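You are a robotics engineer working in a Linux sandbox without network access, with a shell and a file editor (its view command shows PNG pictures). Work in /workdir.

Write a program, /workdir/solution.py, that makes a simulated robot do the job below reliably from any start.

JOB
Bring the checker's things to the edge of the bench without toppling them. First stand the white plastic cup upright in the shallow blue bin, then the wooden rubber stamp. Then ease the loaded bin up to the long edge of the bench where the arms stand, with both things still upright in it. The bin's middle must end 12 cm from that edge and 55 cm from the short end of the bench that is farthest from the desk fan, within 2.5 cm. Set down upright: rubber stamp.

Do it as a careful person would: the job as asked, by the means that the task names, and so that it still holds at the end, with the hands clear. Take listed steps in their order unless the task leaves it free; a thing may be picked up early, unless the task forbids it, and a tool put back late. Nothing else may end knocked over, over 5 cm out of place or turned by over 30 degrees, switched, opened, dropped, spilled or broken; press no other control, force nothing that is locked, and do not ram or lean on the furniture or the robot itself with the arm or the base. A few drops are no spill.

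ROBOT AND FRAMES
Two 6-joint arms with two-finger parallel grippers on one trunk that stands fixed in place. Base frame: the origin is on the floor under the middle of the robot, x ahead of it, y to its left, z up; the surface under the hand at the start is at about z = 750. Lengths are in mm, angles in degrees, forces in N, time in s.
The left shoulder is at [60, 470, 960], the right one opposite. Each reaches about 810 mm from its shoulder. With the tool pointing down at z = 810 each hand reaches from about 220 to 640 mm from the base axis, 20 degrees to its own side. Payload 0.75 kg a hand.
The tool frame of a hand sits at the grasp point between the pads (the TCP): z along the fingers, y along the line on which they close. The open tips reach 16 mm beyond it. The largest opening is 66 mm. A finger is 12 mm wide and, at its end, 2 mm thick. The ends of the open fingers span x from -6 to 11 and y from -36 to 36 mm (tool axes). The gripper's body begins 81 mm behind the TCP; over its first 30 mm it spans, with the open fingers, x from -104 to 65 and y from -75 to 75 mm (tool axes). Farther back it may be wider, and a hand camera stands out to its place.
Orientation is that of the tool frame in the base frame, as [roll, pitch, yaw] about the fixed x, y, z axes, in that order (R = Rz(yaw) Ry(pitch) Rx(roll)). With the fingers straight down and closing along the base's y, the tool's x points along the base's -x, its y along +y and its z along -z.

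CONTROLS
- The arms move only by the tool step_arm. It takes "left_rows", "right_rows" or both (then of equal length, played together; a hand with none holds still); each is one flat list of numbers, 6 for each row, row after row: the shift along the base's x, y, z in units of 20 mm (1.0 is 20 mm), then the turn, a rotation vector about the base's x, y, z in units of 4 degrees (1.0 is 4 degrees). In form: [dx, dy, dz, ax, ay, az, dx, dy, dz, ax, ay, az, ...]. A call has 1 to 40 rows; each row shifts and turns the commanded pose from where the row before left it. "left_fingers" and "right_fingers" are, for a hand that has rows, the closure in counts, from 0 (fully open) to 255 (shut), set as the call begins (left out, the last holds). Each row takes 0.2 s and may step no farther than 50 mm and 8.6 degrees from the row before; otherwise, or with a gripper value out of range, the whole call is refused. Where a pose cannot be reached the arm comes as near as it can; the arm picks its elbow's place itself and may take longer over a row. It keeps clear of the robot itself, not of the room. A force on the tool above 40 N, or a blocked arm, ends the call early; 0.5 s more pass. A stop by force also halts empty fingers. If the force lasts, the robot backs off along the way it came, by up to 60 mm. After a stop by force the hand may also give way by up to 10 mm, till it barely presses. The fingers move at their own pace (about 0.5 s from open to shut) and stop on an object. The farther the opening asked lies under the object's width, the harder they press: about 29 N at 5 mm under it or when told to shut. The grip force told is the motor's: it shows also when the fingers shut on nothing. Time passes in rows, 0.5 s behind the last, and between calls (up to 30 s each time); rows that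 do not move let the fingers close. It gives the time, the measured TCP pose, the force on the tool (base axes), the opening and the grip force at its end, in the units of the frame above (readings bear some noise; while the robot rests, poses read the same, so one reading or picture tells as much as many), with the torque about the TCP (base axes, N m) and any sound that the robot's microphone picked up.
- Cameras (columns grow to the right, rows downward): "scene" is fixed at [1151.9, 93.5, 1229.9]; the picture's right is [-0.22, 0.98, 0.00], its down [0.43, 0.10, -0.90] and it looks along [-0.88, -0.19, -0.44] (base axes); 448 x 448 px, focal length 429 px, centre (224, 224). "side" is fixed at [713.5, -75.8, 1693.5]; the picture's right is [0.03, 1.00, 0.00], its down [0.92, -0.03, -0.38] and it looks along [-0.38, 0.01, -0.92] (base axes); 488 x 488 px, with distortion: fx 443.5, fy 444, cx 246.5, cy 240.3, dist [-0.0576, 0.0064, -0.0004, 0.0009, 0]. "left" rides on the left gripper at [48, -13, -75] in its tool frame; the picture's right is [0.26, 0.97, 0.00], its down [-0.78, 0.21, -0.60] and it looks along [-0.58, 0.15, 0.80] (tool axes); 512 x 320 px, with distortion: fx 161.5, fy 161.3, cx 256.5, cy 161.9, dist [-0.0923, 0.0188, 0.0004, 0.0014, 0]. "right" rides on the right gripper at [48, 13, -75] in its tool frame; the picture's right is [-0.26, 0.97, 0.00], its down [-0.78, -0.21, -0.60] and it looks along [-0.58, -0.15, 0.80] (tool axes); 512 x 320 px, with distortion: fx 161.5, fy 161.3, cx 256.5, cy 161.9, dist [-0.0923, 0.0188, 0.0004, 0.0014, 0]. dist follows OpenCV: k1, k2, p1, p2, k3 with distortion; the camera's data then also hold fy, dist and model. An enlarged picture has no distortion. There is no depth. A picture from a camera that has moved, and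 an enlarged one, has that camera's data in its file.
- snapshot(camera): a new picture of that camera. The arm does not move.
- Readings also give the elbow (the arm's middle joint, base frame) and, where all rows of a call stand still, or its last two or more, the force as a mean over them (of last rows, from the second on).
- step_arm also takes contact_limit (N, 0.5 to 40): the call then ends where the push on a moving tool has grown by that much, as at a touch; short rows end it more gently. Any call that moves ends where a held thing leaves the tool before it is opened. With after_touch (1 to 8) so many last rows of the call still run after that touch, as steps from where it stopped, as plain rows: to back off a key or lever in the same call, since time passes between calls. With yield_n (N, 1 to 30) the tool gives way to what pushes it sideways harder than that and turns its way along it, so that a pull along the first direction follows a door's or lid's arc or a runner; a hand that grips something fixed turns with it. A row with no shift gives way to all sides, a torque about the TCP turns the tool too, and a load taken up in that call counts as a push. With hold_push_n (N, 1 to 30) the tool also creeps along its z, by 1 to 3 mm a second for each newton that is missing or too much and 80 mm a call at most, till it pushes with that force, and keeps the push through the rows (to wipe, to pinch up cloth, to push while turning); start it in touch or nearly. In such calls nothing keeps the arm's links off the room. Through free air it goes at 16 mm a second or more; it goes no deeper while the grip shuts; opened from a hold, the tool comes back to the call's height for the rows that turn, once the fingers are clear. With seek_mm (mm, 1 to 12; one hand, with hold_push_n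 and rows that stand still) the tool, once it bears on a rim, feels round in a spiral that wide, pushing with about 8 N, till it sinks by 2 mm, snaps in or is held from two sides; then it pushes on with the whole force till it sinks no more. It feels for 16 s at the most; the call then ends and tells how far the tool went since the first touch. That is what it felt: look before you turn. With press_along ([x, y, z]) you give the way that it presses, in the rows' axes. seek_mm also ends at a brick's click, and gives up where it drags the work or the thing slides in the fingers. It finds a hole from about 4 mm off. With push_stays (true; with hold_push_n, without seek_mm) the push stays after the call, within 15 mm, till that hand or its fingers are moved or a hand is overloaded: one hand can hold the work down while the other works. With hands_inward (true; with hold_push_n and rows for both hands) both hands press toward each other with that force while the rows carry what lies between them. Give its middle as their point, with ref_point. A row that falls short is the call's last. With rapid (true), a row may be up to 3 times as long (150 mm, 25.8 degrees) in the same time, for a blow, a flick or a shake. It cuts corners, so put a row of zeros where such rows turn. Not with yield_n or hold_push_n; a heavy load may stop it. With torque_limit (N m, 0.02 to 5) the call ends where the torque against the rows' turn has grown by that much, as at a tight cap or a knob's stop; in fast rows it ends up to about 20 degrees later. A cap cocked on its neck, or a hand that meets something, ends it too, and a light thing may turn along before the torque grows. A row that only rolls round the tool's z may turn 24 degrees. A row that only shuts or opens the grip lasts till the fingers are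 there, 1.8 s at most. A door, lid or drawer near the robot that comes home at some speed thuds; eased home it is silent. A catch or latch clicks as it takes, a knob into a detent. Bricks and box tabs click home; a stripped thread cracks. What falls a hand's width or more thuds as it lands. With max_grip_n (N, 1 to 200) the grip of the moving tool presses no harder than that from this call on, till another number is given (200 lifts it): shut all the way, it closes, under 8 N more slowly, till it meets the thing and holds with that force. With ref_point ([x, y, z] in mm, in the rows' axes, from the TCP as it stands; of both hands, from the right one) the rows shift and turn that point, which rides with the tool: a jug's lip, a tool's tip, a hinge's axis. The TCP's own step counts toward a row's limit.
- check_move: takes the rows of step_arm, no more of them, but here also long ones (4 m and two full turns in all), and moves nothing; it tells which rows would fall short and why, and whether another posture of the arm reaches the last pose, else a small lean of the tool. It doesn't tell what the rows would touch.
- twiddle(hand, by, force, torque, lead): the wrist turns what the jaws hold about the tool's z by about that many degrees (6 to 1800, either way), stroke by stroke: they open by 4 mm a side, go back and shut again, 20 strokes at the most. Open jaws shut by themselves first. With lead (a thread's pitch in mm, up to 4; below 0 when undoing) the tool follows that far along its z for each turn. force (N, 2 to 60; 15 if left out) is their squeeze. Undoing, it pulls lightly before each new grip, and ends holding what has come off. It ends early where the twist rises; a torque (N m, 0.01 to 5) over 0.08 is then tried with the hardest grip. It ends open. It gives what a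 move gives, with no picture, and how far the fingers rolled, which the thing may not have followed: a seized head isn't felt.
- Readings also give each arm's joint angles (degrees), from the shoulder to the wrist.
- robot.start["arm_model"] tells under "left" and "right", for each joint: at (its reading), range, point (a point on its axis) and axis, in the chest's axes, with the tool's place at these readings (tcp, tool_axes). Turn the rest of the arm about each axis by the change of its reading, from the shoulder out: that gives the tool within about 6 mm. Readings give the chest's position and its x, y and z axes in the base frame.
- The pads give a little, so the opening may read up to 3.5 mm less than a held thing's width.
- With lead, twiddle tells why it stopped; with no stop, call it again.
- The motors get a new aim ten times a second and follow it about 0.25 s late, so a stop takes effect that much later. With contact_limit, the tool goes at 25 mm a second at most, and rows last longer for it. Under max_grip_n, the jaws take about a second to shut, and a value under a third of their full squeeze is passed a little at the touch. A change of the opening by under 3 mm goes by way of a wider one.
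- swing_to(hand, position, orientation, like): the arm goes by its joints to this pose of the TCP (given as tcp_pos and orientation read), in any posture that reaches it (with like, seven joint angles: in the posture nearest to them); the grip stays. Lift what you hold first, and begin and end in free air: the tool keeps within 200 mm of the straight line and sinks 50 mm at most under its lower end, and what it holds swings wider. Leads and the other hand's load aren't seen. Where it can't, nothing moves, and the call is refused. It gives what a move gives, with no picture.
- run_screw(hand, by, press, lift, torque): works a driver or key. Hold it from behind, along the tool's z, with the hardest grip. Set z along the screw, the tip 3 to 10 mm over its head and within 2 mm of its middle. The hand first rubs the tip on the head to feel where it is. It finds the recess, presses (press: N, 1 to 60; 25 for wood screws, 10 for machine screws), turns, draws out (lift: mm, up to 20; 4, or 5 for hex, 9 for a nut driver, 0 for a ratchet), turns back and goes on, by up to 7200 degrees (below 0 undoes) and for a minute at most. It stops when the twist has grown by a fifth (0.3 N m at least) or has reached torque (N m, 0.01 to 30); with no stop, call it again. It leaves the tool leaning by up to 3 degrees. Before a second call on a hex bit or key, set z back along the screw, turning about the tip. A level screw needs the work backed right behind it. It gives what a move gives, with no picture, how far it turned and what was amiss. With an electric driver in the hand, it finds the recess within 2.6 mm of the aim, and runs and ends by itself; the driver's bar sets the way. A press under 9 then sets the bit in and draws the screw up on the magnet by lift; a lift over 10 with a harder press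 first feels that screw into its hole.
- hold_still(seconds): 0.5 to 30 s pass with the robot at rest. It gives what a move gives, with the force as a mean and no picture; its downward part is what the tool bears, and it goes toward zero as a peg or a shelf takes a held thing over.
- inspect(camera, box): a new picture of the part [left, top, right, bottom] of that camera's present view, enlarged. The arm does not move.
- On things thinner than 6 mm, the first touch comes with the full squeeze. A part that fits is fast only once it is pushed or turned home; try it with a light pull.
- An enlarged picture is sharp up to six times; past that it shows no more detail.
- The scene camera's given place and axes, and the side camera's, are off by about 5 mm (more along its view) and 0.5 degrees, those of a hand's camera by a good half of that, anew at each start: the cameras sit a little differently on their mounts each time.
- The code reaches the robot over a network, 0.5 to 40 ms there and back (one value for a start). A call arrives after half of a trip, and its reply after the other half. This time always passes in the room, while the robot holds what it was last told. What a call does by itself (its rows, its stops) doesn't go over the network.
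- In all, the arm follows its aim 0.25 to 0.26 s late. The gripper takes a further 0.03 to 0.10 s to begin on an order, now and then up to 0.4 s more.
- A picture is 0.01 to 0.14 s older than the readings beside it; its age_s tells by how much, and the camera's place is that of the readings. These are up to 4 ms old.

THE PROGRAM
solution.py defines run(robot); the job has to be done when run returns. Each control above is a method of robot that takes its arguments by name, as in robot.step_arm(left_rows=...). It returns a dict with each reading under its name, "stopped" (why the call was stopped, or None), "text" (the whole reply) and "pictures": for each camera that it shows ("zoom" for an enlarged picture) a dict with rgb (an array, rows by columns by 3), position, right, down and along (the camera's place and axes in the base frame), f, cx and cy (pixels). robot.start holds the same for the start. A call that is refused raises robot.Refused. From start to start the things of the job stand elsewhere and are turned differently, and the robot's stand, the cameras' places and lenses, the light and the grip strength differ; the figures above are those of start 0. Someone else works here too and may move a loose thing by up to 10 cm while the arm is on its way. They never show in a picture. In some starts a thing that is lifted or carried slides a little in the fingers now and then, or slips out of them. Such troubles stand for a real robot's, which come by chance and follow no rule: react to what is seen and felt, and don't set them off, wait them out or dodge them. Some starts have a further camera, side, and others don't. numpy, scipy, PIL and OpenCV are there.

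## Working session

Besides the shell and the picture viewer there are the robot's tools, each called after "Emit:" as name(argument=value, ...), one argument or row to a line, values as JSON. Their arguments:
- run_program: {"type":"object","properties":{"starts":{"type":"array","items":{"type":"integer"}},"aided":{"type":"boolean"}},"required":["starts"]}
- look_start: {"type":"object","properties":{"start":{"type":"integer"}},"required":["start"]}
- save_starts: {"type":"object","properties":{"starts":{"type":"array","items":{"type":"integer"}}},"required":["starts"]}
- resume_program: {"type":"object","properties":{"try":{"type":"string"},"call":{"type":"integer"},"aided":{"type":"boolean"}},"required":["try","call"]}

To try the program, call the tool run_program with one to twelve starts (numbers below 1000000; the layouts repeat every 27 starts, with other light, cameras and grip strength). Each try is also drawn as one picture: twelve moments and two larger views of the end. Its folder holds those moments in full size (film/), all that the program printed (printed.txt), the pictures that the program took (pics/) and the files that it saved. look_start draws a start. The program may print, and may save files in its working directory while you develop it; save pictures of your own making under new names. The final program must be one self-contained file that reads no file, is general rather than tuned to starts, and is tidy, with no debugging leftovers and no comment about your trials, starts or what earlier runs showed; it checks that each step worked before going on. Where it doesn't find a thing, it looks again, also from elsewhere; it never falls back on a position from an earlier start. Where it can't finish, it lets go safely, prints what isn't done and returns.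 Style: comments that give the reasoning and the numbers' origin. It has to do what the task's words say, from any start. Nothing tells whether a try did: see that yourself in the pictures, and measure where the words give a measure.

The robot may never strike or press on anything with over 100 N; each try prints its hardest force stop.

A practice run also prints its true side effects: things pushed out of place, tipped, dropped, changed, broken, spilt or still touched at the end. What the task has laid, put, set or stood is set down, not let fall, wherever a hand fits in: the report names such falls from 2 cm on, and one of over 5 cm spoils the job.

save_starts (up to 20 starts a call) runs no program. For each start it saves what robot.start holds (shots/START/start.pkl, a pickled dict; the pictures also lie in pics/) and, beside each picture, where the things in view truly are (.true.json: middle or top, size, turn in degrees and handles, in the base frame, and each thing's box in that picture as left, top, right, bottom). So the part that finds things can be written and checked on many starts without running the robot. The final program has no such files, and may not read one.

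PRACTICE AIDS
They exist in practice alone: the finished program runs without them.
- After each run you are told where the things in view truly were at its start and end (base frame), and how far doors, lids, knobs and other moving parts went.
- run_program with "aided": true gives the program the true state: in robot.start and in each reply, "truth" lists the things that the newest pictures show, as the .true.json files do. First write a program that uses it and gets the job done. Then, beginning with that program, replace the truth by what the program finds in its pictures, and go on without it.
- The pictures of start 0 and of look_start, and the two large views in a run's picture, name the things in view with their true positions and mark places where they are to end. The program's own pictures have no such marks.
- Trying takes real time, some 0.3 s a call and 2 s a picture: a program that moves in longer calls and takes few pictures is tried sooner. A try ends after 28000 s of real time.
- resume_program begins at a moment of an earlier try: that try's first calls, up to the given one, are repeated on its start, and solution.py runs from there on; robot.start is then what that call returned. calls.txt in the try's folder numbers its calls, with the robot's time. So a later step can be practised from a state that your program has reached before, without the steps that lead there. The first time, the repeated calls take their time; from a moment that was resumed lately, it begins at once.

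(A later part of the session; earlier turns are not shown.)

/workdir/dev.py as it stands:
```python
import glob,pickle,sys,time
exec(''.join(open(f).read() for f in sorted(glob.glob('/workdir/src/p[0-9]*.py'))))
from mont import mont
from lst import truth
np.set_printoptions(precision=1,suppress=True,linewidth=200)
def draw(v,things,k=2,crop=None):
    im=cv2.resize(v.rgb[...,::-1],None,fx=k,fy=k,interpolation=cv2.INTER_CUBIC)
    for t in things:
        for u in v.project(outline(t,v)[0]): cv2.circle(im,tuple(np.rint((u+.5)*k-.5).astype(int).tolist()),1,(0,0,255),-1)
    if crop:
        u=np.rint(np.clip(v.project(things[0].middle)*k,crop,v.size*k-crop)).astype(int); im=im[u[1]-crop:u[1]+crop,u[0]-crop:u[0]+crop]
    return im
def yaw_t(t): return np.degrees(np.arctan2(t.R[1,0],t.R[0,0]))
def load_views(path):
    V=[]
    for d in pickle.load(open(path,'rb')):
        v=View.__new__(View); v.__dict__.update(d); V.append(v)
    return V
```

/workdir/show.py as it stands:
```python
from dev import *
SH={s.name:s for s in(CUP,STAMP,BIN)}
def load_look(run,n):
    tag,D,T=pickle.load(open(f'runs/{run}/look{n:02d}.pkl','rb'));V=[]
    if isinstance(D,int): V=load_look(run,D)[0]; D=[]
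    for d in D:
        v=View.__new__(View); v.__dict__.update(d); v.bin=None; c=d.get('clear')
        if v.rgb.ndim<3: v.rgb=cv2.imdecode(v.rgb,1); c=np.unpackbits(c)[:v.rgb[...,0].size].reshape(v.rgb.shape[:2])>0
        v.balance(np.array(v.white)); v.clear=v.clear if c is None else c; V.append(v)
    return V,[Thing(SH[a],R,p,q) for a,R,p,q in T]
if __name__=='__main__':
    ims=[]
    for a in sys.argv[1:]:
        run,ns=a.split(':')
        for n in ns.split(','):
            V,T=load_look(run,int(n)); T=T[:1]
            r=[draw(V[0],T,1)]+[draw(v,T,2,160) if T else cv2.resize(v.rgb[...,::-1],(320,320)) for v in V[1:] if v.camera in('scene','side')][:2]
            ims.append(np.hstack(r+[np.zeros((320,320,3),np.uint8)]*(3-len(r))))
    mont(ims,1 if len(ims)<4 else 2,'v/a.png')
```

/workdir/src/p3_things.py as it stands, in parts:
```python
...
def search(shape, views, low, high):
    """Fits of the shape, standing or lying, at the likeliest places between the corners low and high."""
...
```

Emit:
run_program(
  starts=[122,121,109,123,124,125,126,127,128,130],
)

```text
start 122: the program ran to its end; ended at 219 s after 183 calls; force stops 0; side effects: none; picture: runs/025_start122/film.png
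truly, at the start (base frame, mm): reject cup middle [321.0, -305.0, 800.0], turned 92.0 degrees; shallow blue bin top [556.0, 31.0, 754.0], turned 180.0 degrees; rubber stamp middle [367.0, 360.0, 788.0], turned -47.0 degrees; shallow bin middle [556.0, 31.0, 789.0], turned 180.0 degrees; bare bench strip top [320.0, 0.0, 750.0], turned 90.0 degrees; dial middle [505.0, 350.0, 798.0], turned to 0.0 degrees (shut 0.0, open 355.0); clockwork timer middle [505.0, 350.0, 767.0], turned -110.0 degrees; nozzle cap middle [585.0, -265.0, 838.0], turned 65.0 degrees; fresh glue bottle middle [585.0, -265.0, 798.0], turned 65.0 degrees; batch card middle [520.0, 490.0, 751.0], turned 94.0 degrees; nozzle cap middle [650.0, -320.0, 838.0], turned 115.0 degrees; fresh glue bottle middle [650.0, -320.0, 798.0], turned 115.0 degrees
truly, at the end (base frame, mm): reject cup middle [280.0, 132.0, 804.0], turned 88.0 degrees; shallow blue bin top [315.0, 225.0, 754.0], turned -178.0 degrees; rubber stamp middle [269.0, 290.0, 792.0], turned -60.0 degrees; shallow bin middle [315.0, 225.0, 789.0], turned -178.0 degrees; bare bench strip top [320.0, 0.0, 750.0], turned 90.0 degrees; bench scale tare button middle [529.0, -545.0, 769.0], slid to -0.0 (shut 0.0, open 2.0); desk fan vanes middle [611.0, -777.0, 1015.0], turned to 0.0 degrees (shut 0.0, open 180.0); batch card middle [520.0, 490.0, 751.0], turned 94.0 degrees; dial middle [505.0, 350.0, 798.0], turned to 0.0 degrees (shut 0.0, open 355.0); ink pad middle [545.0, 635.0, 758.0], turned 90.0 degrees; clockwork timer middle [505.0, 350.0, 767.0], turned -110.0 degrees; desk fan middle [593.0, -814.0, 949.0], turned 155.0 degrees; bench scale middle [615.0, -490.0, 759.0], turned -90.0 degrees
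truly, parts that move: dial turns from 0 (shut) to 355 (open) degrees: 0 at the start, 0 to 0 on the way, 0 at the end; bench scale tare button slides from 0 (shut) to 2 (open) mm: -0 at the start, -0 to -0 on the way, -0 at the end; desk fan vanes turns from 0 (shut) to 180 (open) degrees: 0 at the start, 0 to 0 on the way, 0 at the end
Done: cup and stamp stand in the bin at its place.
goal [314.5 223.1] bin [315.3 223.7]

start 121: the program ran to its end; ended at 227 s after 183 calls; force stops 0; side effects: none; picture: runs/025_start121/film.png
truly, at the start (base frame, mm): reject cup middle [405.0, -208.0, 800.0], turned -96.0 degrees; shallow blue bin top [554.0, 32.0, 754.0], turned 180.0 degrees; rubber stamp middle [416.0, 374.0, 788.0], turned 44.0 degrees; shallow bin middle [554.0, 32.0, 789.0], turned 180.0 degrees; bare bench strip top [320.0, -50.0, 750.0], turned 90.0 degrees; dial middle [505.0, 300.0, 798.0], turned to 0.0 degrees (shut 0.0, open 355.0); clockwork timer middle [505.0, 300.0, 767.0], turned -110.0 degrees; batch card middle [520.0, 440.0, 751.0], turned 94.0 degrees; nozzle cap middle [585.0, -315.0, 838.0], turned 65.0 degrees
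truly, at the end (base frame, mm): reject cup middle [299.0, 87.0, 804.0], turned -84.0 degrees; shallow blue bin top [314.0, 178.0, 754.0], turned -178.0 degrees; rubber stamp middle [269.0, 245.0, 792.0], turned 48.0 degrees; shallow bin middle [314.0, 178.0, 789.0], turned -178.0 degrees; bare bench strip top [320.0, -50.0, 750.0], turned 90.0 degrees; bench scale tare button middle [529.0, -595.0, 769.0], slid to -0.0 (shut 0.0, open 2.0); batch card middle [520.0, 440.0, 751.0], turned 94.0 degrees; ink pad middle [545.0, 585.0, 758.0], turned 90.0 degrees; desk fan vanes middle [611.0, -827.0, 1015.0], turned to 0.0 degrees (shut 0.0, open 180.0); dial middle [505.0, 300.0, 798.0], turned to 0.0 degrees (shut 0.0, open 355.0); bench scale middle [615.0, -540.0, 759.0], turned -90.0 degrees; nozzle cap middle [585.0, -315.0, 838.0], turned 65.0 degrees; clockwork timer middle [505.0, 300.0, 767.0], turned -110.0 degrees; nozzle cap middle [650.0, -370.0, 838.0], turned 115.0 degrees
truly, parts that move: dial turns from 0 (shut) to 355 (open) degrees: 0 at the start, 0 to 0 on the way, 0 at the end; bench scale tare button slides from 0 (shut) to 2 (open) mm: -0 at the start, -0 to -0 on the way, -0 at the end; desk fan vanes turns from 0 (shut) to 180 (open) degrees: 0 at the start, 0 to 0 on the way, 0 at the end
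Done: cup and stamp stand in the bin at its place.
goal [316.5 175.5] bin [315.9 177.8]

start 109: the program ran to its end; ended at 286 s after 244 calls; force stops 0; side effects: none; picture: runs/025_start109/film.png
truly, at the start (base frame, mm): reject cup middle [426.0, -432.0, 800.0], turned -8.0 degrees; shallow blue bin top [567.0, -171.0, 754.0], turned 180.0 degrees; rubber stamp middle [359.0, 212.0, 788.0], turned 106.0 degrees; shallow bin middle [567.0, -171.0, 789.0], turned 180.0 degrees; bare bench strip top [370.0, -150.0, 750.0], turned 90.0 degrees; dial middle [555.0, 200.0, 798.0], turned to 0.0 degrees (shut 0.0, open 355.0); nozzle cap middle [635.0, -415.0, 838.0], turned 65.0 degrees; clockwork timer middle [555.0, 200.0, 767.0], turned -110.0 degrees; fresh glue bottle middle [635.0, -415.0, 798.0], turned 65.0 degrees; nozzle cap middle [700.0, -470.0, 838.0], turned 115.0 degrees; batch card middle [570.0, 340.0, 751.0], turned 94.0 degrees; fresh glue bottle middle [700.0, -470.0, 798.0], turned 115.0 degrees
truly, at the end (base frame, mm): reject cup middle [373.0, -15.0, 804.0], turned 19.0 degrees; shallow blue bin top [355.0, 74.0, 754.0], turned 178.0 degrees; rubber stamp middle [313.0, 94.0, 792.0], turned 58.0 degrees; shallow bin middle [355.0, 74.0, 789.0], turned 178.0 degrees; bare bench strip top [370.0, -150.0, 750.0], turned 90.0 degrees; bench scale tare button middle [579.0, -695.0, 769.0], slid to -0.0 (shut 0.0, open 2.0); nozzle cap middle [635.0, -415.0, 838.0], turned 65.0 degrees; ink pad middle [595.0, 485.0, 758.0], turned 90.0 degrees
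truly, parts that move: dial turns from 0 (shut) to 355 (open) degrees: 0 at the start, 0 to 0 on the way, 0 at the end; bench scale tare button slides from 0 (shut) to 2 (open) mm: -0 at the start, -0 to -0 on the way, -0 at the end
Done: cup and stamp stand in the bin at its place.
goal [359.5  75.6] bin [356.3  75.3]

start 123: the program ran to its end; ended at 229 s after 192 calls; force stops 0; side effects: none; picture: runs/025_start123/film.png
truly, at the start (base frame, mm): reject cup middle [330.0, -405.0, 800.0], turned -108.0 degrees; shallow blue bin top [553.0, -59.0, 754.0], turned 180.0 degrees; rubber stamp middle [315.0, 99.0, 788.0], turned -61.0 degrees; shallow bin middle [553.0, -59.0, 789.0], turned 180.0 degrees; bare bench strip top [320.0, -100.0, 750.0], turned 90.0 degrees; nozzle cap middle [585.0, -365.0, 838.0], turned 65.0 degrees; fresh glue bottle middle [585.0, -365.0, 798.0], turned 65.0 degrees; dial middle [505.0, 250.0, 798.0], turned to 0.0 degrees (shut 0.0, open 355.0); clockwork timer middle [505.0, 250.0, 767.0], turned -110.0 degrees; nozzle cap middle [650.0, -420.0, 838.0], turned 115.0 degrees; fresh glue bottle middle [650.0, -420.0, 798.0], turned 115.0 degrees; tyre bag middle [743.0, -312.0, 775.0]; batch card middle [520.0, 390.0, 751.0], turned 94.0 degrees; bench scale middle [615.0, -590.0, 759.0], turned -90.0 degrees; flask lid middle [843.0, -195.0, 947.0], turned 90.0 degrees
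truly, at the end (base frame, mm): reject cup middle [331.0, 39.0, 804.0], turned -72.0 degrees; shallow blue bin top [310.0, 128.0, 754.0], turned 179.0 degrees; rubber stamp middle [290.0, 170.0, 792.0], turned -46.0 degrees; shallow bin middle [310.0, 128.0, 789.0], turned 179.0 degrees; bare bench strip top [320.0, -100.0, 750.0], turned 90.0 degrees; bench scale tare button middle [529.0, -645.0, 769.0], slid to -0.0 (shut 0.0, open 2.0); ink pad middle [545.0, 535.0, 758.0], turned 90.0 degrees; nozzle cap middle [585.0, -365.0, 838.0], turned 65.0 degrees; batch card middle [520.0, 390.0, 751.0], turned 94.0 degrees; bench scale middle [615.0, -590.0, 759.0], turned -90.0 degrees; nozzle cap middle [650.0, -420.0, 838.0], turned 115.0 degrees; fresh glue bottle middle [585.0, -365.0, 798.0], turned 65.0 degrees; desk fan vanes middle [611.0, -877.0, 1015.0], turned to 0.0 degrees (shut 0.0, open 180.0); dial middle [505.0, 250.0, 798.0], turned to 0.0 degrees (shut 0.0, open 355.0)
truly, parts that move: dial turns from 0 (shut) to 355 (open) degrees: 0 at the start, 0 to 0 on the way, 0 at the end; bench scale tare button slides from 0 (shut) to 2 (open) mm: -0 at the start, -0 to -0 on the way, -0 at the end; desk fan vanes turns from 0 (shut) to 180 (open) degrees: 0 at the start, 0 to 0 on the way, 0 at the end
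Done: cup and stamp stand in the bin at its place.
goal [313.5 129.5] bin [311.  131.2]

start 124: the program ran to its end; ended at 237 s after 199 calls; force stops 0; side effects: none; picture: runs/025_start124/film.png
truly, at the start (base frame, mm): reject cup middle [418.0, -372.0, 800.0], turned -173.0 degrees; shallow blue bin top [509.0, -134.0, 754.0], turned 180.0 degrees; rubber stamp middle [325.0, 134.0, 788.0], turned -135.0 degrees; shallow bin middle [509.0, -134.0, 789.0], turned 180.0 degrees; bare bench strip top [370.0, -100.0, 750.0], turned 90.0 degrees; nozzle cap middle [635.0, -365.0, 838.0], turned 65.0 degrees; fresh glue bottle middle [635.0, -365.0, 798.0], turned 65.0 degrees; dial middle [555.0, 250.0, 798.0], turned to 0.0 degrees (shut 0.0, open 355.0); nozzle cap middle [700.0, -420.0, 838.0], turned 115.0 degrees; clockwork timer middle [555.0, 250.0, 767.0], turned -110.0 degrees; fresh glue bottle middle [700.0, -420.0, 798.0], turned 115.0 degrees
truly, at the end (base frame, mm): reject cup middle [322.0, 34.0, 804.0], turned -164.0 degrees; shallow blue bin top [361.0, 128.0, 754.0], turned -180.0 degrees; rubber stamp middle [359.0, 214.0, 792.0], turned -152.0 degrees; shallow bin middle [361.0, 128.0, 789.0], turned -180.0 degrees; bare bench strip top [370.0, -100.0, 750.0], turned 90.0 degrees; ink pad middle [595.0, 535.0, 758.0], turned 90.0 degrees; nozzle cap middle [635.0, -365.0, 838.0], turned 65.0 degrees; batch card middle [570.0, 390.0, 751.0], turned 94.0 degrees
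truly, parts that move: dial turns from 0 (shut) to 355 (open) degrees: 0 at the start, 0 to 0 on the way, 0 at the end; bench scale tare button slides from 0 (shut) to 2 (open) mm: -0 at the start, -0 to -0 on the way, -0 at the end
Done: cup and stamp stand in the bin at its place.
goal [358.5 124.5] bin [361.4 125.8]

start 125: the program ran to its end; ended at 246 s after 197 calls; force stops 0; side effects: none; picture: runs/025_start125/film.png
truly, at the start (base frame, mm): reject cup middle [344.0, -289.0, 800.0], turned 96.0 degrees; shallow blue bin top [548.0, -28.0, 754.0], turned -180.0 degrees; rubber stamp middle [423.0, 199.0, 788.0], turned -140.0 degrees; shallow bin middle [548.0, -28.0, 789.0], turned -180.0 degrees; bare bench strip top [370.0, -50.0, 750.0], turned 90.0 degrees; nozzle cap middle [635.0, -315.0, 838.0], turned 65.0 degrees; dial middle [555.0, 300.0, 798.0], turned to 0.0 degrees (shut 0.0, open 355.0); clockwork timer middle [555.0, 300.0, 767.0], turned -110.0 degrees; fresh glue bottle middle [635.0, -315.0, 798.0], turned 65.0 degrees; nozzle cap middle [700.0, -370.0, 838.0], turned 115.0 degrees; fresh glue bottle middle [700.0, -370.0, 798.0], turned 115.0 degrees
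truly, at the end (base frame, mm): reject cup middle [338.0, 94.0, 804.0], turned 147.0 degrees; shallow blue bin top [355.0, 181.0, 754.0], turned 180.0 degrees; rubber stamp middle [313.0, 268.0, 792.0], turned -151.0 degrees; shallow bin middle [355.0, 181.0, 789.0], turned 180.0 degrees; bare bench strip top [370.0, -50.0, 750.0], turned 90.0 degrees; bench scale tare button middle [579.0, -595.0, 769.0], slid to -0.0 (shut 0.0, open 2.0); batch card middle [570.0, 440.0, 751.0], turned 94.0 degrees; ink pad middle [595.0, 585.0, 758.0], turned 90.0 degrees; dial middle [555.0, 300.0, 798.0], turned to 0.0 degrees (shut 0.0, open 355.0)
truly, parts that move: dial turns from 0 (shut) to 355 (open) degrees: 0 at the start, 0 to 0 on the way, 0 at the end; bench scale tare button slides from 0 (shut) to 2 (open) mm: -0 at the start, -0 to -0 on the way, -0 at the end; desk fan vanes turns from 0 (shut) to 180 (open) degrees: 0 at the start, 0 to 0 on the way, 0 at the end
Done: cup and stamp stand in the bin at its place.
goal [355.8 182.7] bin [353.8 183.8]

start 126: the program ran to its end; ended at 225 s after 176 calls; force stops 0; side effects: none; picture: runs/025_start126/film.png
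truly, at the start (base frame, mm): reject cup middle [401.0, -282.0, 800.0], turned 133.0 degrees; shallow blue bin top [535.0, -21.0, 754.0], turned 180.0 degrees; rubber stamp middle [385.0, 185.0, 788.0], turned -77.0 degrees; shallow bin middle [535.0, -21.0, 789.0], turned 180.0 degrees; bare bench strip top [370.0, -50.0, 750.0], turned 90.0 degrees; dial middle [555.0, 300.0, 798.0], turned to 0.0 degrees (shut 0.0, open 355.0); clockwork timer middle [555.0, 300.0, 767.0], turned -110.0 degrees; nozzle cap middle [635.0, -315.0, 838.0], turned 65.0 degrees
truly, at the end (base frame, mm): reject cup middle [336.0, 89.0, 804.0], turned -173.0 degrees; shallow blue bin top [357.0, 176.0, 754.0], turned 178.0 degrees; rubber stamp middle [339.0, 244.0, 792.0], turned -80.0 degrees; shallow bin middle [357.0, 176.0, 789.0], turned 178.0 degrees; bare bench strip top [370.0, -50.0, 750.0], turned 90.0 degrees; bench scale tare button middle [579.0, -595.0, 769.0], slid to -0.0 (shut 0.0, open 2.0); batch card middle [570.0, 440.0, 751.0], turned 94.0 degrees; ink pad middle [595.0, 585.0, 758.0], turned 90.0 degrees; dial middle [555.0, 300.0, 798.0], turned to 0.0 degrees (shut 0.0, open 355.0)
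truly, parts that move: dial turns from 0 (shut) to 355 (open) degrees: 0 at the start, 0 to 0 on the way, 0 at the end; bench scale tare button slides from 0 (shut) to 2 (open) mm: -0 at the start, -0 to -0 on the way, -0 at the end; desk fan vanes turns from 0 (shut) to 180 (open) degrees: 0 at the start, 0 to 0 on the way, 0 at the end
Done: cup and stamp stand in the bin at its place.
goal [361.5 173.5] bin [359.9 174.5]

start 127: the program ran to its end; ended at 280 s after 241 calls; force stops 0; side effects: none; picture: runs/025_start127/film.png
truly, at the start (base frame, mm): reject cup middle [304.0, -274.0, 800.0], turned 156.0 degrees; shallow blue bin top [550.0, -155.0, 754.0], turned 180.0 degrees; rubber stamp middle [433.0, 211.0, 788.0], turned 43.0 degrees; shallow bin middle [550.0, -155.0, 789.0], turned 180.0 degrees; bare bench strip top [370.0, -150.0, 750.0], turned 90.0 degrees; nozzle cap middle [635.0, -415.0, 838.0], turned 65.0 degrees; dial middle [555.0, 200.0, 798.0], turned to 0.0 degrees (shut 0.0, open 355.0); fresh glue bottle middle [635.0, -415.0, 798.0], turned 65.0 degrees; clockwork timer middle [555.0, 200.0, 767.0], turned -110.0 degrees; nozzle cap middle [700.0, -470.0, 838.0], turned 115.0 degrees; fresh glue bottle middle [700.0, -470.0, 798.0], turned 115.0 degrees; batch card middle [570.0, 340.0, 751.0], turned 94.0 degrees; tyre bag middle [793.0, -362.0, 775.0]
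truly, at the end (base frame, mm): reject cup middle [376.0, -11.0, 804.0], turned 159.0 degrees; shallow blue bin top [356.0, 80.0, 754.0], turned 179.0 degrees; rubber stamp middle [315.0, 100.0, 792.0], turned -17.0 degrees; shallow bin middle [356.0, 80.0, 789.0], turned 179.0 degrees; bare bench strip top [370.0, -150.0, 750.0], turned 90.0 degrees; bench scale tare button middle [579.0, -695.0, 769.0], slid to -0.0 (shut 0.0, open 2.0); nozzle cap middle [635.0, -415.0, 838.0], turned 65.0 degrees; ink pad middle [595.0, 485.0, 758.0], turned 90.0 degrees
truly, parts that move: dial turns from 0 (shut) to 355 (open) degrees: 0 at the start, 0 to 0 on the way, 0 at the end; bench scale tare button slides from 0 (shut) to 2 (open) mm: -0 at the start, -0 to -0 on the way, -0 at the end
Done: cup and stamp stand in the bin at its place.
goal [360.5  78.2] bin [357.8  81. ]

start 128: the program ran to its end; ended at 290 s after 253 calls; force stops 0; side effects: none; picture: runs/025_start128/film.png
truly, at the start (base frame, mm): reject cup middle [298.0, -392.0, 800.0], turned -86.0 degrees; shallow blue bin top [625.0, -111.0, 754.0], turned 180.0 degrees; rubber stamp middle [439.0, 181.0, 788.0], turned 115.0 degrees; shallow bin middle [625.0, -111.0, 789.0], turned 180.0 degrees; bare bench strip top [370.0, -150.0, 750.0], turned 90.0 degrees; dial middle [555.0, 200.0, 798.0], turned to 0.0 degrees (shut 0.0, open 355.0); clockwork timer middle [555.0, 200.0, 767.0], turned -110.0 degrees; batch card middle [570.0, 340.0, 751.0], turned 94.0 degrees
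truly, at the end (base frame, mm): reject cup middle [408.0, -6.0, 804.0], turned -62.0 degrees; shallow blue bin top [357.0, 81.0, 754.0], turned -179.0 degrees; rubber stamp middle [317.0, 12.0, 792.0], turned 47.0 degrees; shallow bin middle [357.0, 81.0, 789.0], turned -179.0 degrees; bare bench strip top [370.0, -150.0, 750.0], turned 90.0 degrees; nozzle cap middle [635.0, -415.0, 838.0], turned 65.0 degrees; ink pad middle [595.0, 485.0, 758.0], turned 90.0 degrees
truly, parts that move: dial turns from 0 (shut) to 355 (open) degrees: 0 at the start, 0 to 0 on the way, 0 at the end; bench scale tare button slides from 0 (shut) to 2 (open) mm: -0 at the start, -0 to -0 on the way, -0 at the end
Done: cup and stamp stand in the bin at its place.
goal [360.8  80. ] bin [360.3  86.3]

start 130: the program ran to its end; ended at 303 s after 285 calls; force stops 0; side effects: none; picture: runs/025_start130/film.png
truly, at the start (base frame, mm): reject cup middle [410.0, -389.0, 800.0], turned 54.0 degrees; shallow blue bin top [586.0, -159.0, 754.0], turned 180.0 degrees; rubber stamp middle [365.0, 352.0, 788.0], turned -91.0 degrees; shallow bin middle [586.0, -159.0, 789.0], turned 180.0 degrees; bare bench strip top [320.0, -100.0, 750.0], turned 90.0 degrees; dial middle [505.0, 250.0, 798.0], turned to 0.0 degrees (shut 0.0, open 355.0); clockwork timer middle [505.0, 250.0, 767.0], turned -110.0 degrees; batch card middle [520.0, 390.0, 751.0], turned 94.0 degrees; nozzle cap middle [585.0, -365.0, 838.0], turned 65.0 degrees; fresh glue bottle middle [585.0, -365.0, 798.0], turned 65.0 degrees
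truly, at the end (base frame, mm): reject cup middle [274.0, 41.0, 804.0], turned 80.0 degrees; shallow blue bin top [313.0, 131.0, 754.0], turned 179.0 degrees; rubber stamp middle [275.0, 176.0, 792.0], turned -166.0 degrees; shallow bin middle [313.0, 131.0, 789.0], turned 179.0 degrees; bare bench strip top [320.0, -100.0, 750.0], turned 90.0 degrees; bench scale tare button middle [529.0, -645.0, 769.0], slid to -0.0 (shut 0.0, open 2.0); ink pad middle [545.0, 535.0, 758.0], turned 90.0 degrees; nozzle cap middle [585.0, -365.0, 838.0], turned 65.0 degrees; batch card middle [520.0, 390.0, 751.0], turned 94.0 degrees; bench scale middle [615.0, -590.0, 759.0], turned -90.0 degrees; nozzle cap middle [650.0, -420.0, 838.0], turned 115.0 degrees; fresh glue bottle middle [585.0, -365.0, 798.0], turned 65.0 degrees; desk fan vanes middle [611.0, -877.0, 1015.0], turned to 0.0 degrees (shut 0.0, open 180.0); dial middle [505.0, 250.0, 798.0], turned to 0.0 degrees (shut 0.0, open 355.0)
truly, parts that move: dial turns from 0 (shut) to 355 (open) degrees: 0 at the start, 0 to 0 on the way, 0 at the end; bench scale tare button slides from 0 (shut) to 2 (open) mm: -0 at the start, -0 to -0 on the way, -0 at the end; desk fan vanes turns from 0 (shut) to 180 (open) degrees: 0 at the start, 0 to 0 on the way, 0 at the end
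Done: cup and stamp stand in the bin at its place.
goal [313.5 127.5] bin [313.9 133.1]
```

```bash
cd /workdir && cat > audit.py <<'EOF'
import glob,re,sys,numpy as np
for d in sorted(sum((glob.glob(f'runs/{p}_*') for p in sys.argv[1:]),[])):
    L=open(d+'/log.txt').read().splitlines(); out=[]; b0=None; hand=None; n=0
    for l in L:
        m=re.search(r'look (\d+) (ok|hand) (\w+) \[(.*?)\] tilt ([\d.]+) yaw (\S+) q ([\d.]+)',l)
        if 'TROUBLE' in l or 'STOPPED' in l or 'MISS' in l or ' False' in l: out.append('['+l[5:22]+']')
        if 'slide cost' in l: out.append('S'); slid=True
        if ' take True' in l and out and out[-1]=='S': b0=None
        ml=re.search(r'low ([\d.]+)',l)
        if ml: low=float(ml.group(1))
        if not m: continue
        p=np.array(m.group(4).split(),float)
        if m.group(2)=='hand': hand=(m.group(3),p,float(m.group(5)),float(m.group(7))); n+=1; continue
        if m.group(3)=='bin':
            if b0 is not None and np.linalg.norm(p-b0)>4.5: out.append('BIN%s#%s'%((p-b0)[:2].round(),m.group(1)))
            b0=p
        elif hand and hand[0]==m.group(3):
            out.append('%s n%d h%.0f t%.0f q%.2f d%.0f'%(hand[0][0],n,low-p[2],hand[2],hand[3],np.linalg.norm((p-hand[1])[:2]))); hand=None; n=0
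    print(d[5:],*out,sep=' | ')
EOF
python3 audit.py 019 024 025
```

```text
019_start100 | c n5 h-0 t0 q0.95 d0 | s n5 h-0 t1 q0.64 d0 | s n5 h-1 t0 q0.78 d3 | S | S
019_start101 | c n5 h-1 t0 q0.93 d1 | s n5 h-0 t0 q0.75 d1 | s n6 h-3 t0 q0.82 d4 | S | S
019_start102 | c n5 h-1 t2 q0.75 d6 | s n6 h0 t1 q0.78 d1 | S | S
019_start103 | c n5 h-1 t0 q0.94 d1 | s n5 h0 t1 q0.75 d2 | s n5 h0 t0 q0.57 d2 | S | S
019_start104 | c n5 h-1 t2 q0.93 d1 | s n5 h-0 t1 q0.67 d0 | s n5 h-1 t2 q0.64 d6 | S | BIN[-7.  1.]#34 | BIN[-221.   -6.]#38 | S
019_start105 | [take False 35.9 0] | c n5 h-0 t0 q0.91 d2 | s n6 h-2 t2 q0.51 d16 | S | BIN[-9. -1.]#27 | BIN[-213.   -3.]#31 | S
019_start106 | c n5 h1 t2 q0.90 d3 | s n5 h-1 t2 q0.84 d2 | S | S
019_start107 | BIN[-5. -0.]#10 | c n5 h-1 t2 q0.94 d2 | s n5 h-1 t2 q0.87 d1 | S | S
019_start108 | c n5 h1 t2 q0.87 d2 | s n5 h0 t1 q0.83 d3 | S | S
019_start109 | c n5 h-2 t0 q0.95 d0 | s n5 h-2 t2 q0.75 d0 | s n5 h1 t2 q0.83 d3 | S | [STOPPED stopped i] | BIN[-206.   -0.]#37 | S
019_start110 | c n5 h-1 t2 q0.70 d1 | s n5 h-2 t1 q0.81 d2 | S | S
019_start111 | [take False 36.0 0] | c n5 h-1 t0 q0.83 d1 | s n5 h-1 t1 q0.70 d0 | s n5 h-2 t0 q0.56 d5 | S | BIN[-5.  2.]#37 | BIN[-222.   -2.]#41 | S
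024_start112 | c n6 h-1 t0 q0.94 d2 | s n5 h-1 t1 q0.62 d2 | s n5 h-3 t1 q0.80 d7 | S | S
024_start113 | c n5 h-0 t0 q0.85 d1 | s n5 h-1 t2 q0.56 d3 | S | S | S
024_start114 | [take False 36.1 0] | c n5 h-2 t2 q0.75 d3 | s n5 h1 t2 q0.73 d2 | S | S
024_start115 | c n5 h-0 t2 q0.96 d0 | s n5 h3 t2 q0.75 d1 | S | S
024_start116 | c n5 h-1 t1 q0.76 d2 | s n5 h-0 t2 q0.69 d0 | s n6 h-1 t1 q0.80 d0 | S | S
024_start117 | c n6 h-2 t2 q0.86 d1 | S | s n5 h2 t2 q0.81 d4 | S | S
024_start118 | c n5 h-0 t1 q0.95 d1 | s n5 h-1 t2 q0.79 d20 | S | BIN[-1. 13.]#24 | BIN[-151.   -1.]#28 | S
024_start119 | [look 4 MISS cup c] | [take False 35.8 0] | [take False 35.8 0] | c n5 h-1 t1 q0.94 d2 | s n5 h-2 t2 q0.77 d3 | S | S
024_start120 | c n5 h2 t1 q0.96 d1 | s n5 h1 t1 q0.58 d3 | S | S
024_start121 | c n5 h0 t4 q0.91 d4 | s n5 h-2 t2 q0.70 d7 | S | S
024_start122 | c n5 h-2 t0 q0.83 d2 | s n8 h8 t1 q0.78 d12 | S | BIN[-29. -10.]#27 | [take False 40.4 0] | S | S
024_start129 | c n5 h-3 t2 q0.74 d6 | s n5 h1 t1 q0.80 d3 | S | S
025_start109 | [take False 36.1 0] | c n5 h-1 t0 q0.95 d1 | s n5 h-0 t2 q0.79 d0 | s n5 h-1 t0 q0.68 d2 | S | S
025_start121 | c n5 h-1 t2 q0.83 d1 | s n5 h2 t2 q0.49 d2 | S | S
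025_start122 | c n5 h-2 t0 q0.73 d2 | s n5 h-1 t2 q0.66 d7 | S | S
025_start123 | c n5 h-1 t2 q0.94 d2 | s n5 h-1 t1 q0.60 d0 | S | S
025_start124 | [take False 36.1 0] | c n5 h-1 t2 q0.87 d1 | s n5 h-1 t1 q0.58 d1 | S | S
025_start125 | [take False 36.0 0] | c n5 h3 t1 q0.83 d1 | s n5 h-0 t2 q0.78 d3 | S | S
025_start126 | c n5 h-1 t2 q0.95 d3 | s n5 h2 t2 q0.78 d6 | S | S
025_start127 | c n5 h-1 t0 q0.93 d1 | s n5 h1 t2 q0.67 d0 | s n5 h-1 t0 q0.79 d1 | S | S
025_start128 | c n6 h0 t2 q0.91 d3 | s n5 h-1 t1 q0.80 d1 | s n5 h-0 t2 q0.48 d4 | S | S
025_start130 | [take False 36.3 0] | c n5 h-1 t1 q0.92 d1 | s n5 h-1 t2 q0.75 d2 | s n6 h-1 t0 q0.46 d3 | S | S
```

```bash
cd /workdir && grep -v " reg " runs/024_start118/log.txt | grep -A22 "look 18 " | cut -c1-130; echo; grep -v " reg " runs/019_start105/log.txt | grep -A22 "look 21 " | cut -c1-130; python3 show.py 024_start118:21,22,23 019_start105:24,25,26
```

```text
 184 look 18 hand stamp [371.4 185.8 869.9] tilt 7.7 yaw 117.8 q 0.76;
 184   held [14.1  0.7 37.1] [-12.4  -0.2 -55.9] gap 23.4 slid 2.58 low 866.14
 184 lift True
 188  move left [491.7  52.7 913.3] [ 0.4 -0.7  2.6] [-0.4 -0.2  0. ]
 191 look 19 hand stamp [490.1  56.9 876.7] tilt 0.5 yaw 105.0 q 0.55;
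 191   held [13.8  0.8 37.2] [-13.3  -0.3 -55.7] gap 23.4 slid 1.71 low 876.47
 191 look 20 ok bin [510.2 -29.2 750. ] tilt 0.0 yaw -0.1 q 0.68;
 194  move left [491.2  53.4 813.3] [-0.8  0.5 -0.5] [ 0.2 -0.2 -0.2]
 197 look 21 hand stamp [488.6  59.3 773.3] tilt 7.6 yaw 104.8 q 0.89;
 197   held [14.6  1.  37.2] [-20.4  -0.3 -53.6] gap 23.4 slid 2.92 low 769.54
 199  move left [489.   57.3 792.9] [-0.5 -3.9  0.6] [-0.2 -0.6 -0.8]
 201 look 22 hand stamp [490.4  51.9 753.6] tilt 1.9 yaw 104.5 q 0.79;
 201   held [12.4  1.  38. ] [-19.1  -0.4 -54. ] gap 23.4 slid 4.24 low 752.68
 206  move left [487.2  55.5 846.5] [ -5.5   5.6 -27.1] [1.9 2.5 0.3]
 207  move left [487.2  55.5 900. ] [ 5.  -2.8 -0.6] [ 0.2 -0.1 -0. ]
 210 look 23 ok stamp [485.2  71.3 754. ] tilt 0.0 yaw 104.1 q 0.79;
 210 slide cost 0.6 right [412.2 -29.  816. ] yaw 90 tilt 10 [-150.5    0.3   -0. ]
 213  move left [ 310.  560. 1060.] [ 6.  -3.4 24.9] [ 0.6 -1.7 -0.5]
 218  move right [412.2 -29.  900. ] [-0.3  0.4  0.4] [0.2 0.1 0.1]
 220 look 24 ok bin [509.6 -16.  750. ] tilt 0.0 yaw 0.5 q 0.66;
 222 look 25 ok bin [509.6 -17.3 750. ] tilt 0.0 yaw 0.5 q 0.65;
 224  move right [411.6 -17.1 872. ] [-1.4 -1.4  0.3] [-0.2  0.4  0.7]
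 226 look 26 ok bin [509.3 -16.1 750. ] tilt 0.0 yaw 0.6 q 0.65;

 260 look 21 hand stamp [529.9  63.8 875.3] tilt 0.9 yaw 105.8 q 0.90;
 260   held [17.1  0.9 37.7] [-19.4  -0.4 -53.9] gap 23.4 slid 1.58 low 875.14
 260 look 22 ok bin [569.4  -1.1 750. ] tilt 0.0 yaw 0.1 q 0.77;
 267  move left [531.9  61.9 815.2] [-1.5  1.1 -1.9] [ 0.3  0.2 -0.1]
 270 look 23 hand stamp [526.9  64.5 772.2] tilt 1.6 yaw 105.9 q 0.84;
 270   held [17.3  0.7 37.6] [-20.4  -0.4 -53.5] gap 23.4 slid 1.71 low 771.55
 272  move left [531.4  62.2 794.3] [ 1.4 -1.   4.1] [-0.1 -0.1  0.2]
 274 look 24 hand stamp [526.9  63.5 757.5] tilt 8.6 yaw 104.1 q 0.51;
 274   held [20.6  0.9 35.9] [-28.3  -0.5 -49.8] gap 23.4 slid 3.97 low 754.02
 276  move left [528.9  62.9 794.4] [ 4.4 -0.8 -0.4] [-0.7 -0.5  0.2]
 279 look 25 hand stamp [533.6  62.  752.6] tilt 1.5 yaw 105.2 q 0.51;
 279   held [20.6  0.9 35.9] [-28.3  -0.5 -49.8] gap 23.3 slid 3.97 low 752.13
 283  move left [534.1  62.9 850.9] [ -8.6   5.7 -28.3] [ 2.   2.6 -0.1]
 285  move left [534.1  62.9 900. ] [ 2.5 -4.7 -3.7] [ 0.3  0.2 -0.3]
 288 look 26 ok stamp [518.1  63.4 754. ] tilt 0.0 yaw 108.6 q 0.81;
 288 slide cost 2.9 right [471.4 -16.3 816. ] yaw 90 tilt 20 [-212.2   -0.4   -0. ]
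 291  move left [ 310.  560. 1060.] [ 6.8 -4.5 30.2] [-2.1 -1.8  0.5]
 297  move right [471.4 -16.3 900. ] [0.3 0.5 3.8] [0.2 0.1 0.3]
 300 look 27 ok bin [560.5  -2.1 750. ] tilt 0.0 yaw 1.8 q 0.75;
 302 look 28 ok bin [560.3  -2.2 750. ] tilt 0.0 yaw 1.6 q 0.75;
 305  move right [462.3 -17.4 872. ] [ 0.2  0.2 -1.5] [-0.  -0.2 -0.1]
 307 look 29 ok bin [560.3  -1.9 750. ] tilt 0.0 yaw 1.6 q 0.74;
 312  move right [462.4 -17.  816. ] [1.9 1.4 1.8] [ 0.2 -0.1 -0.1]
```

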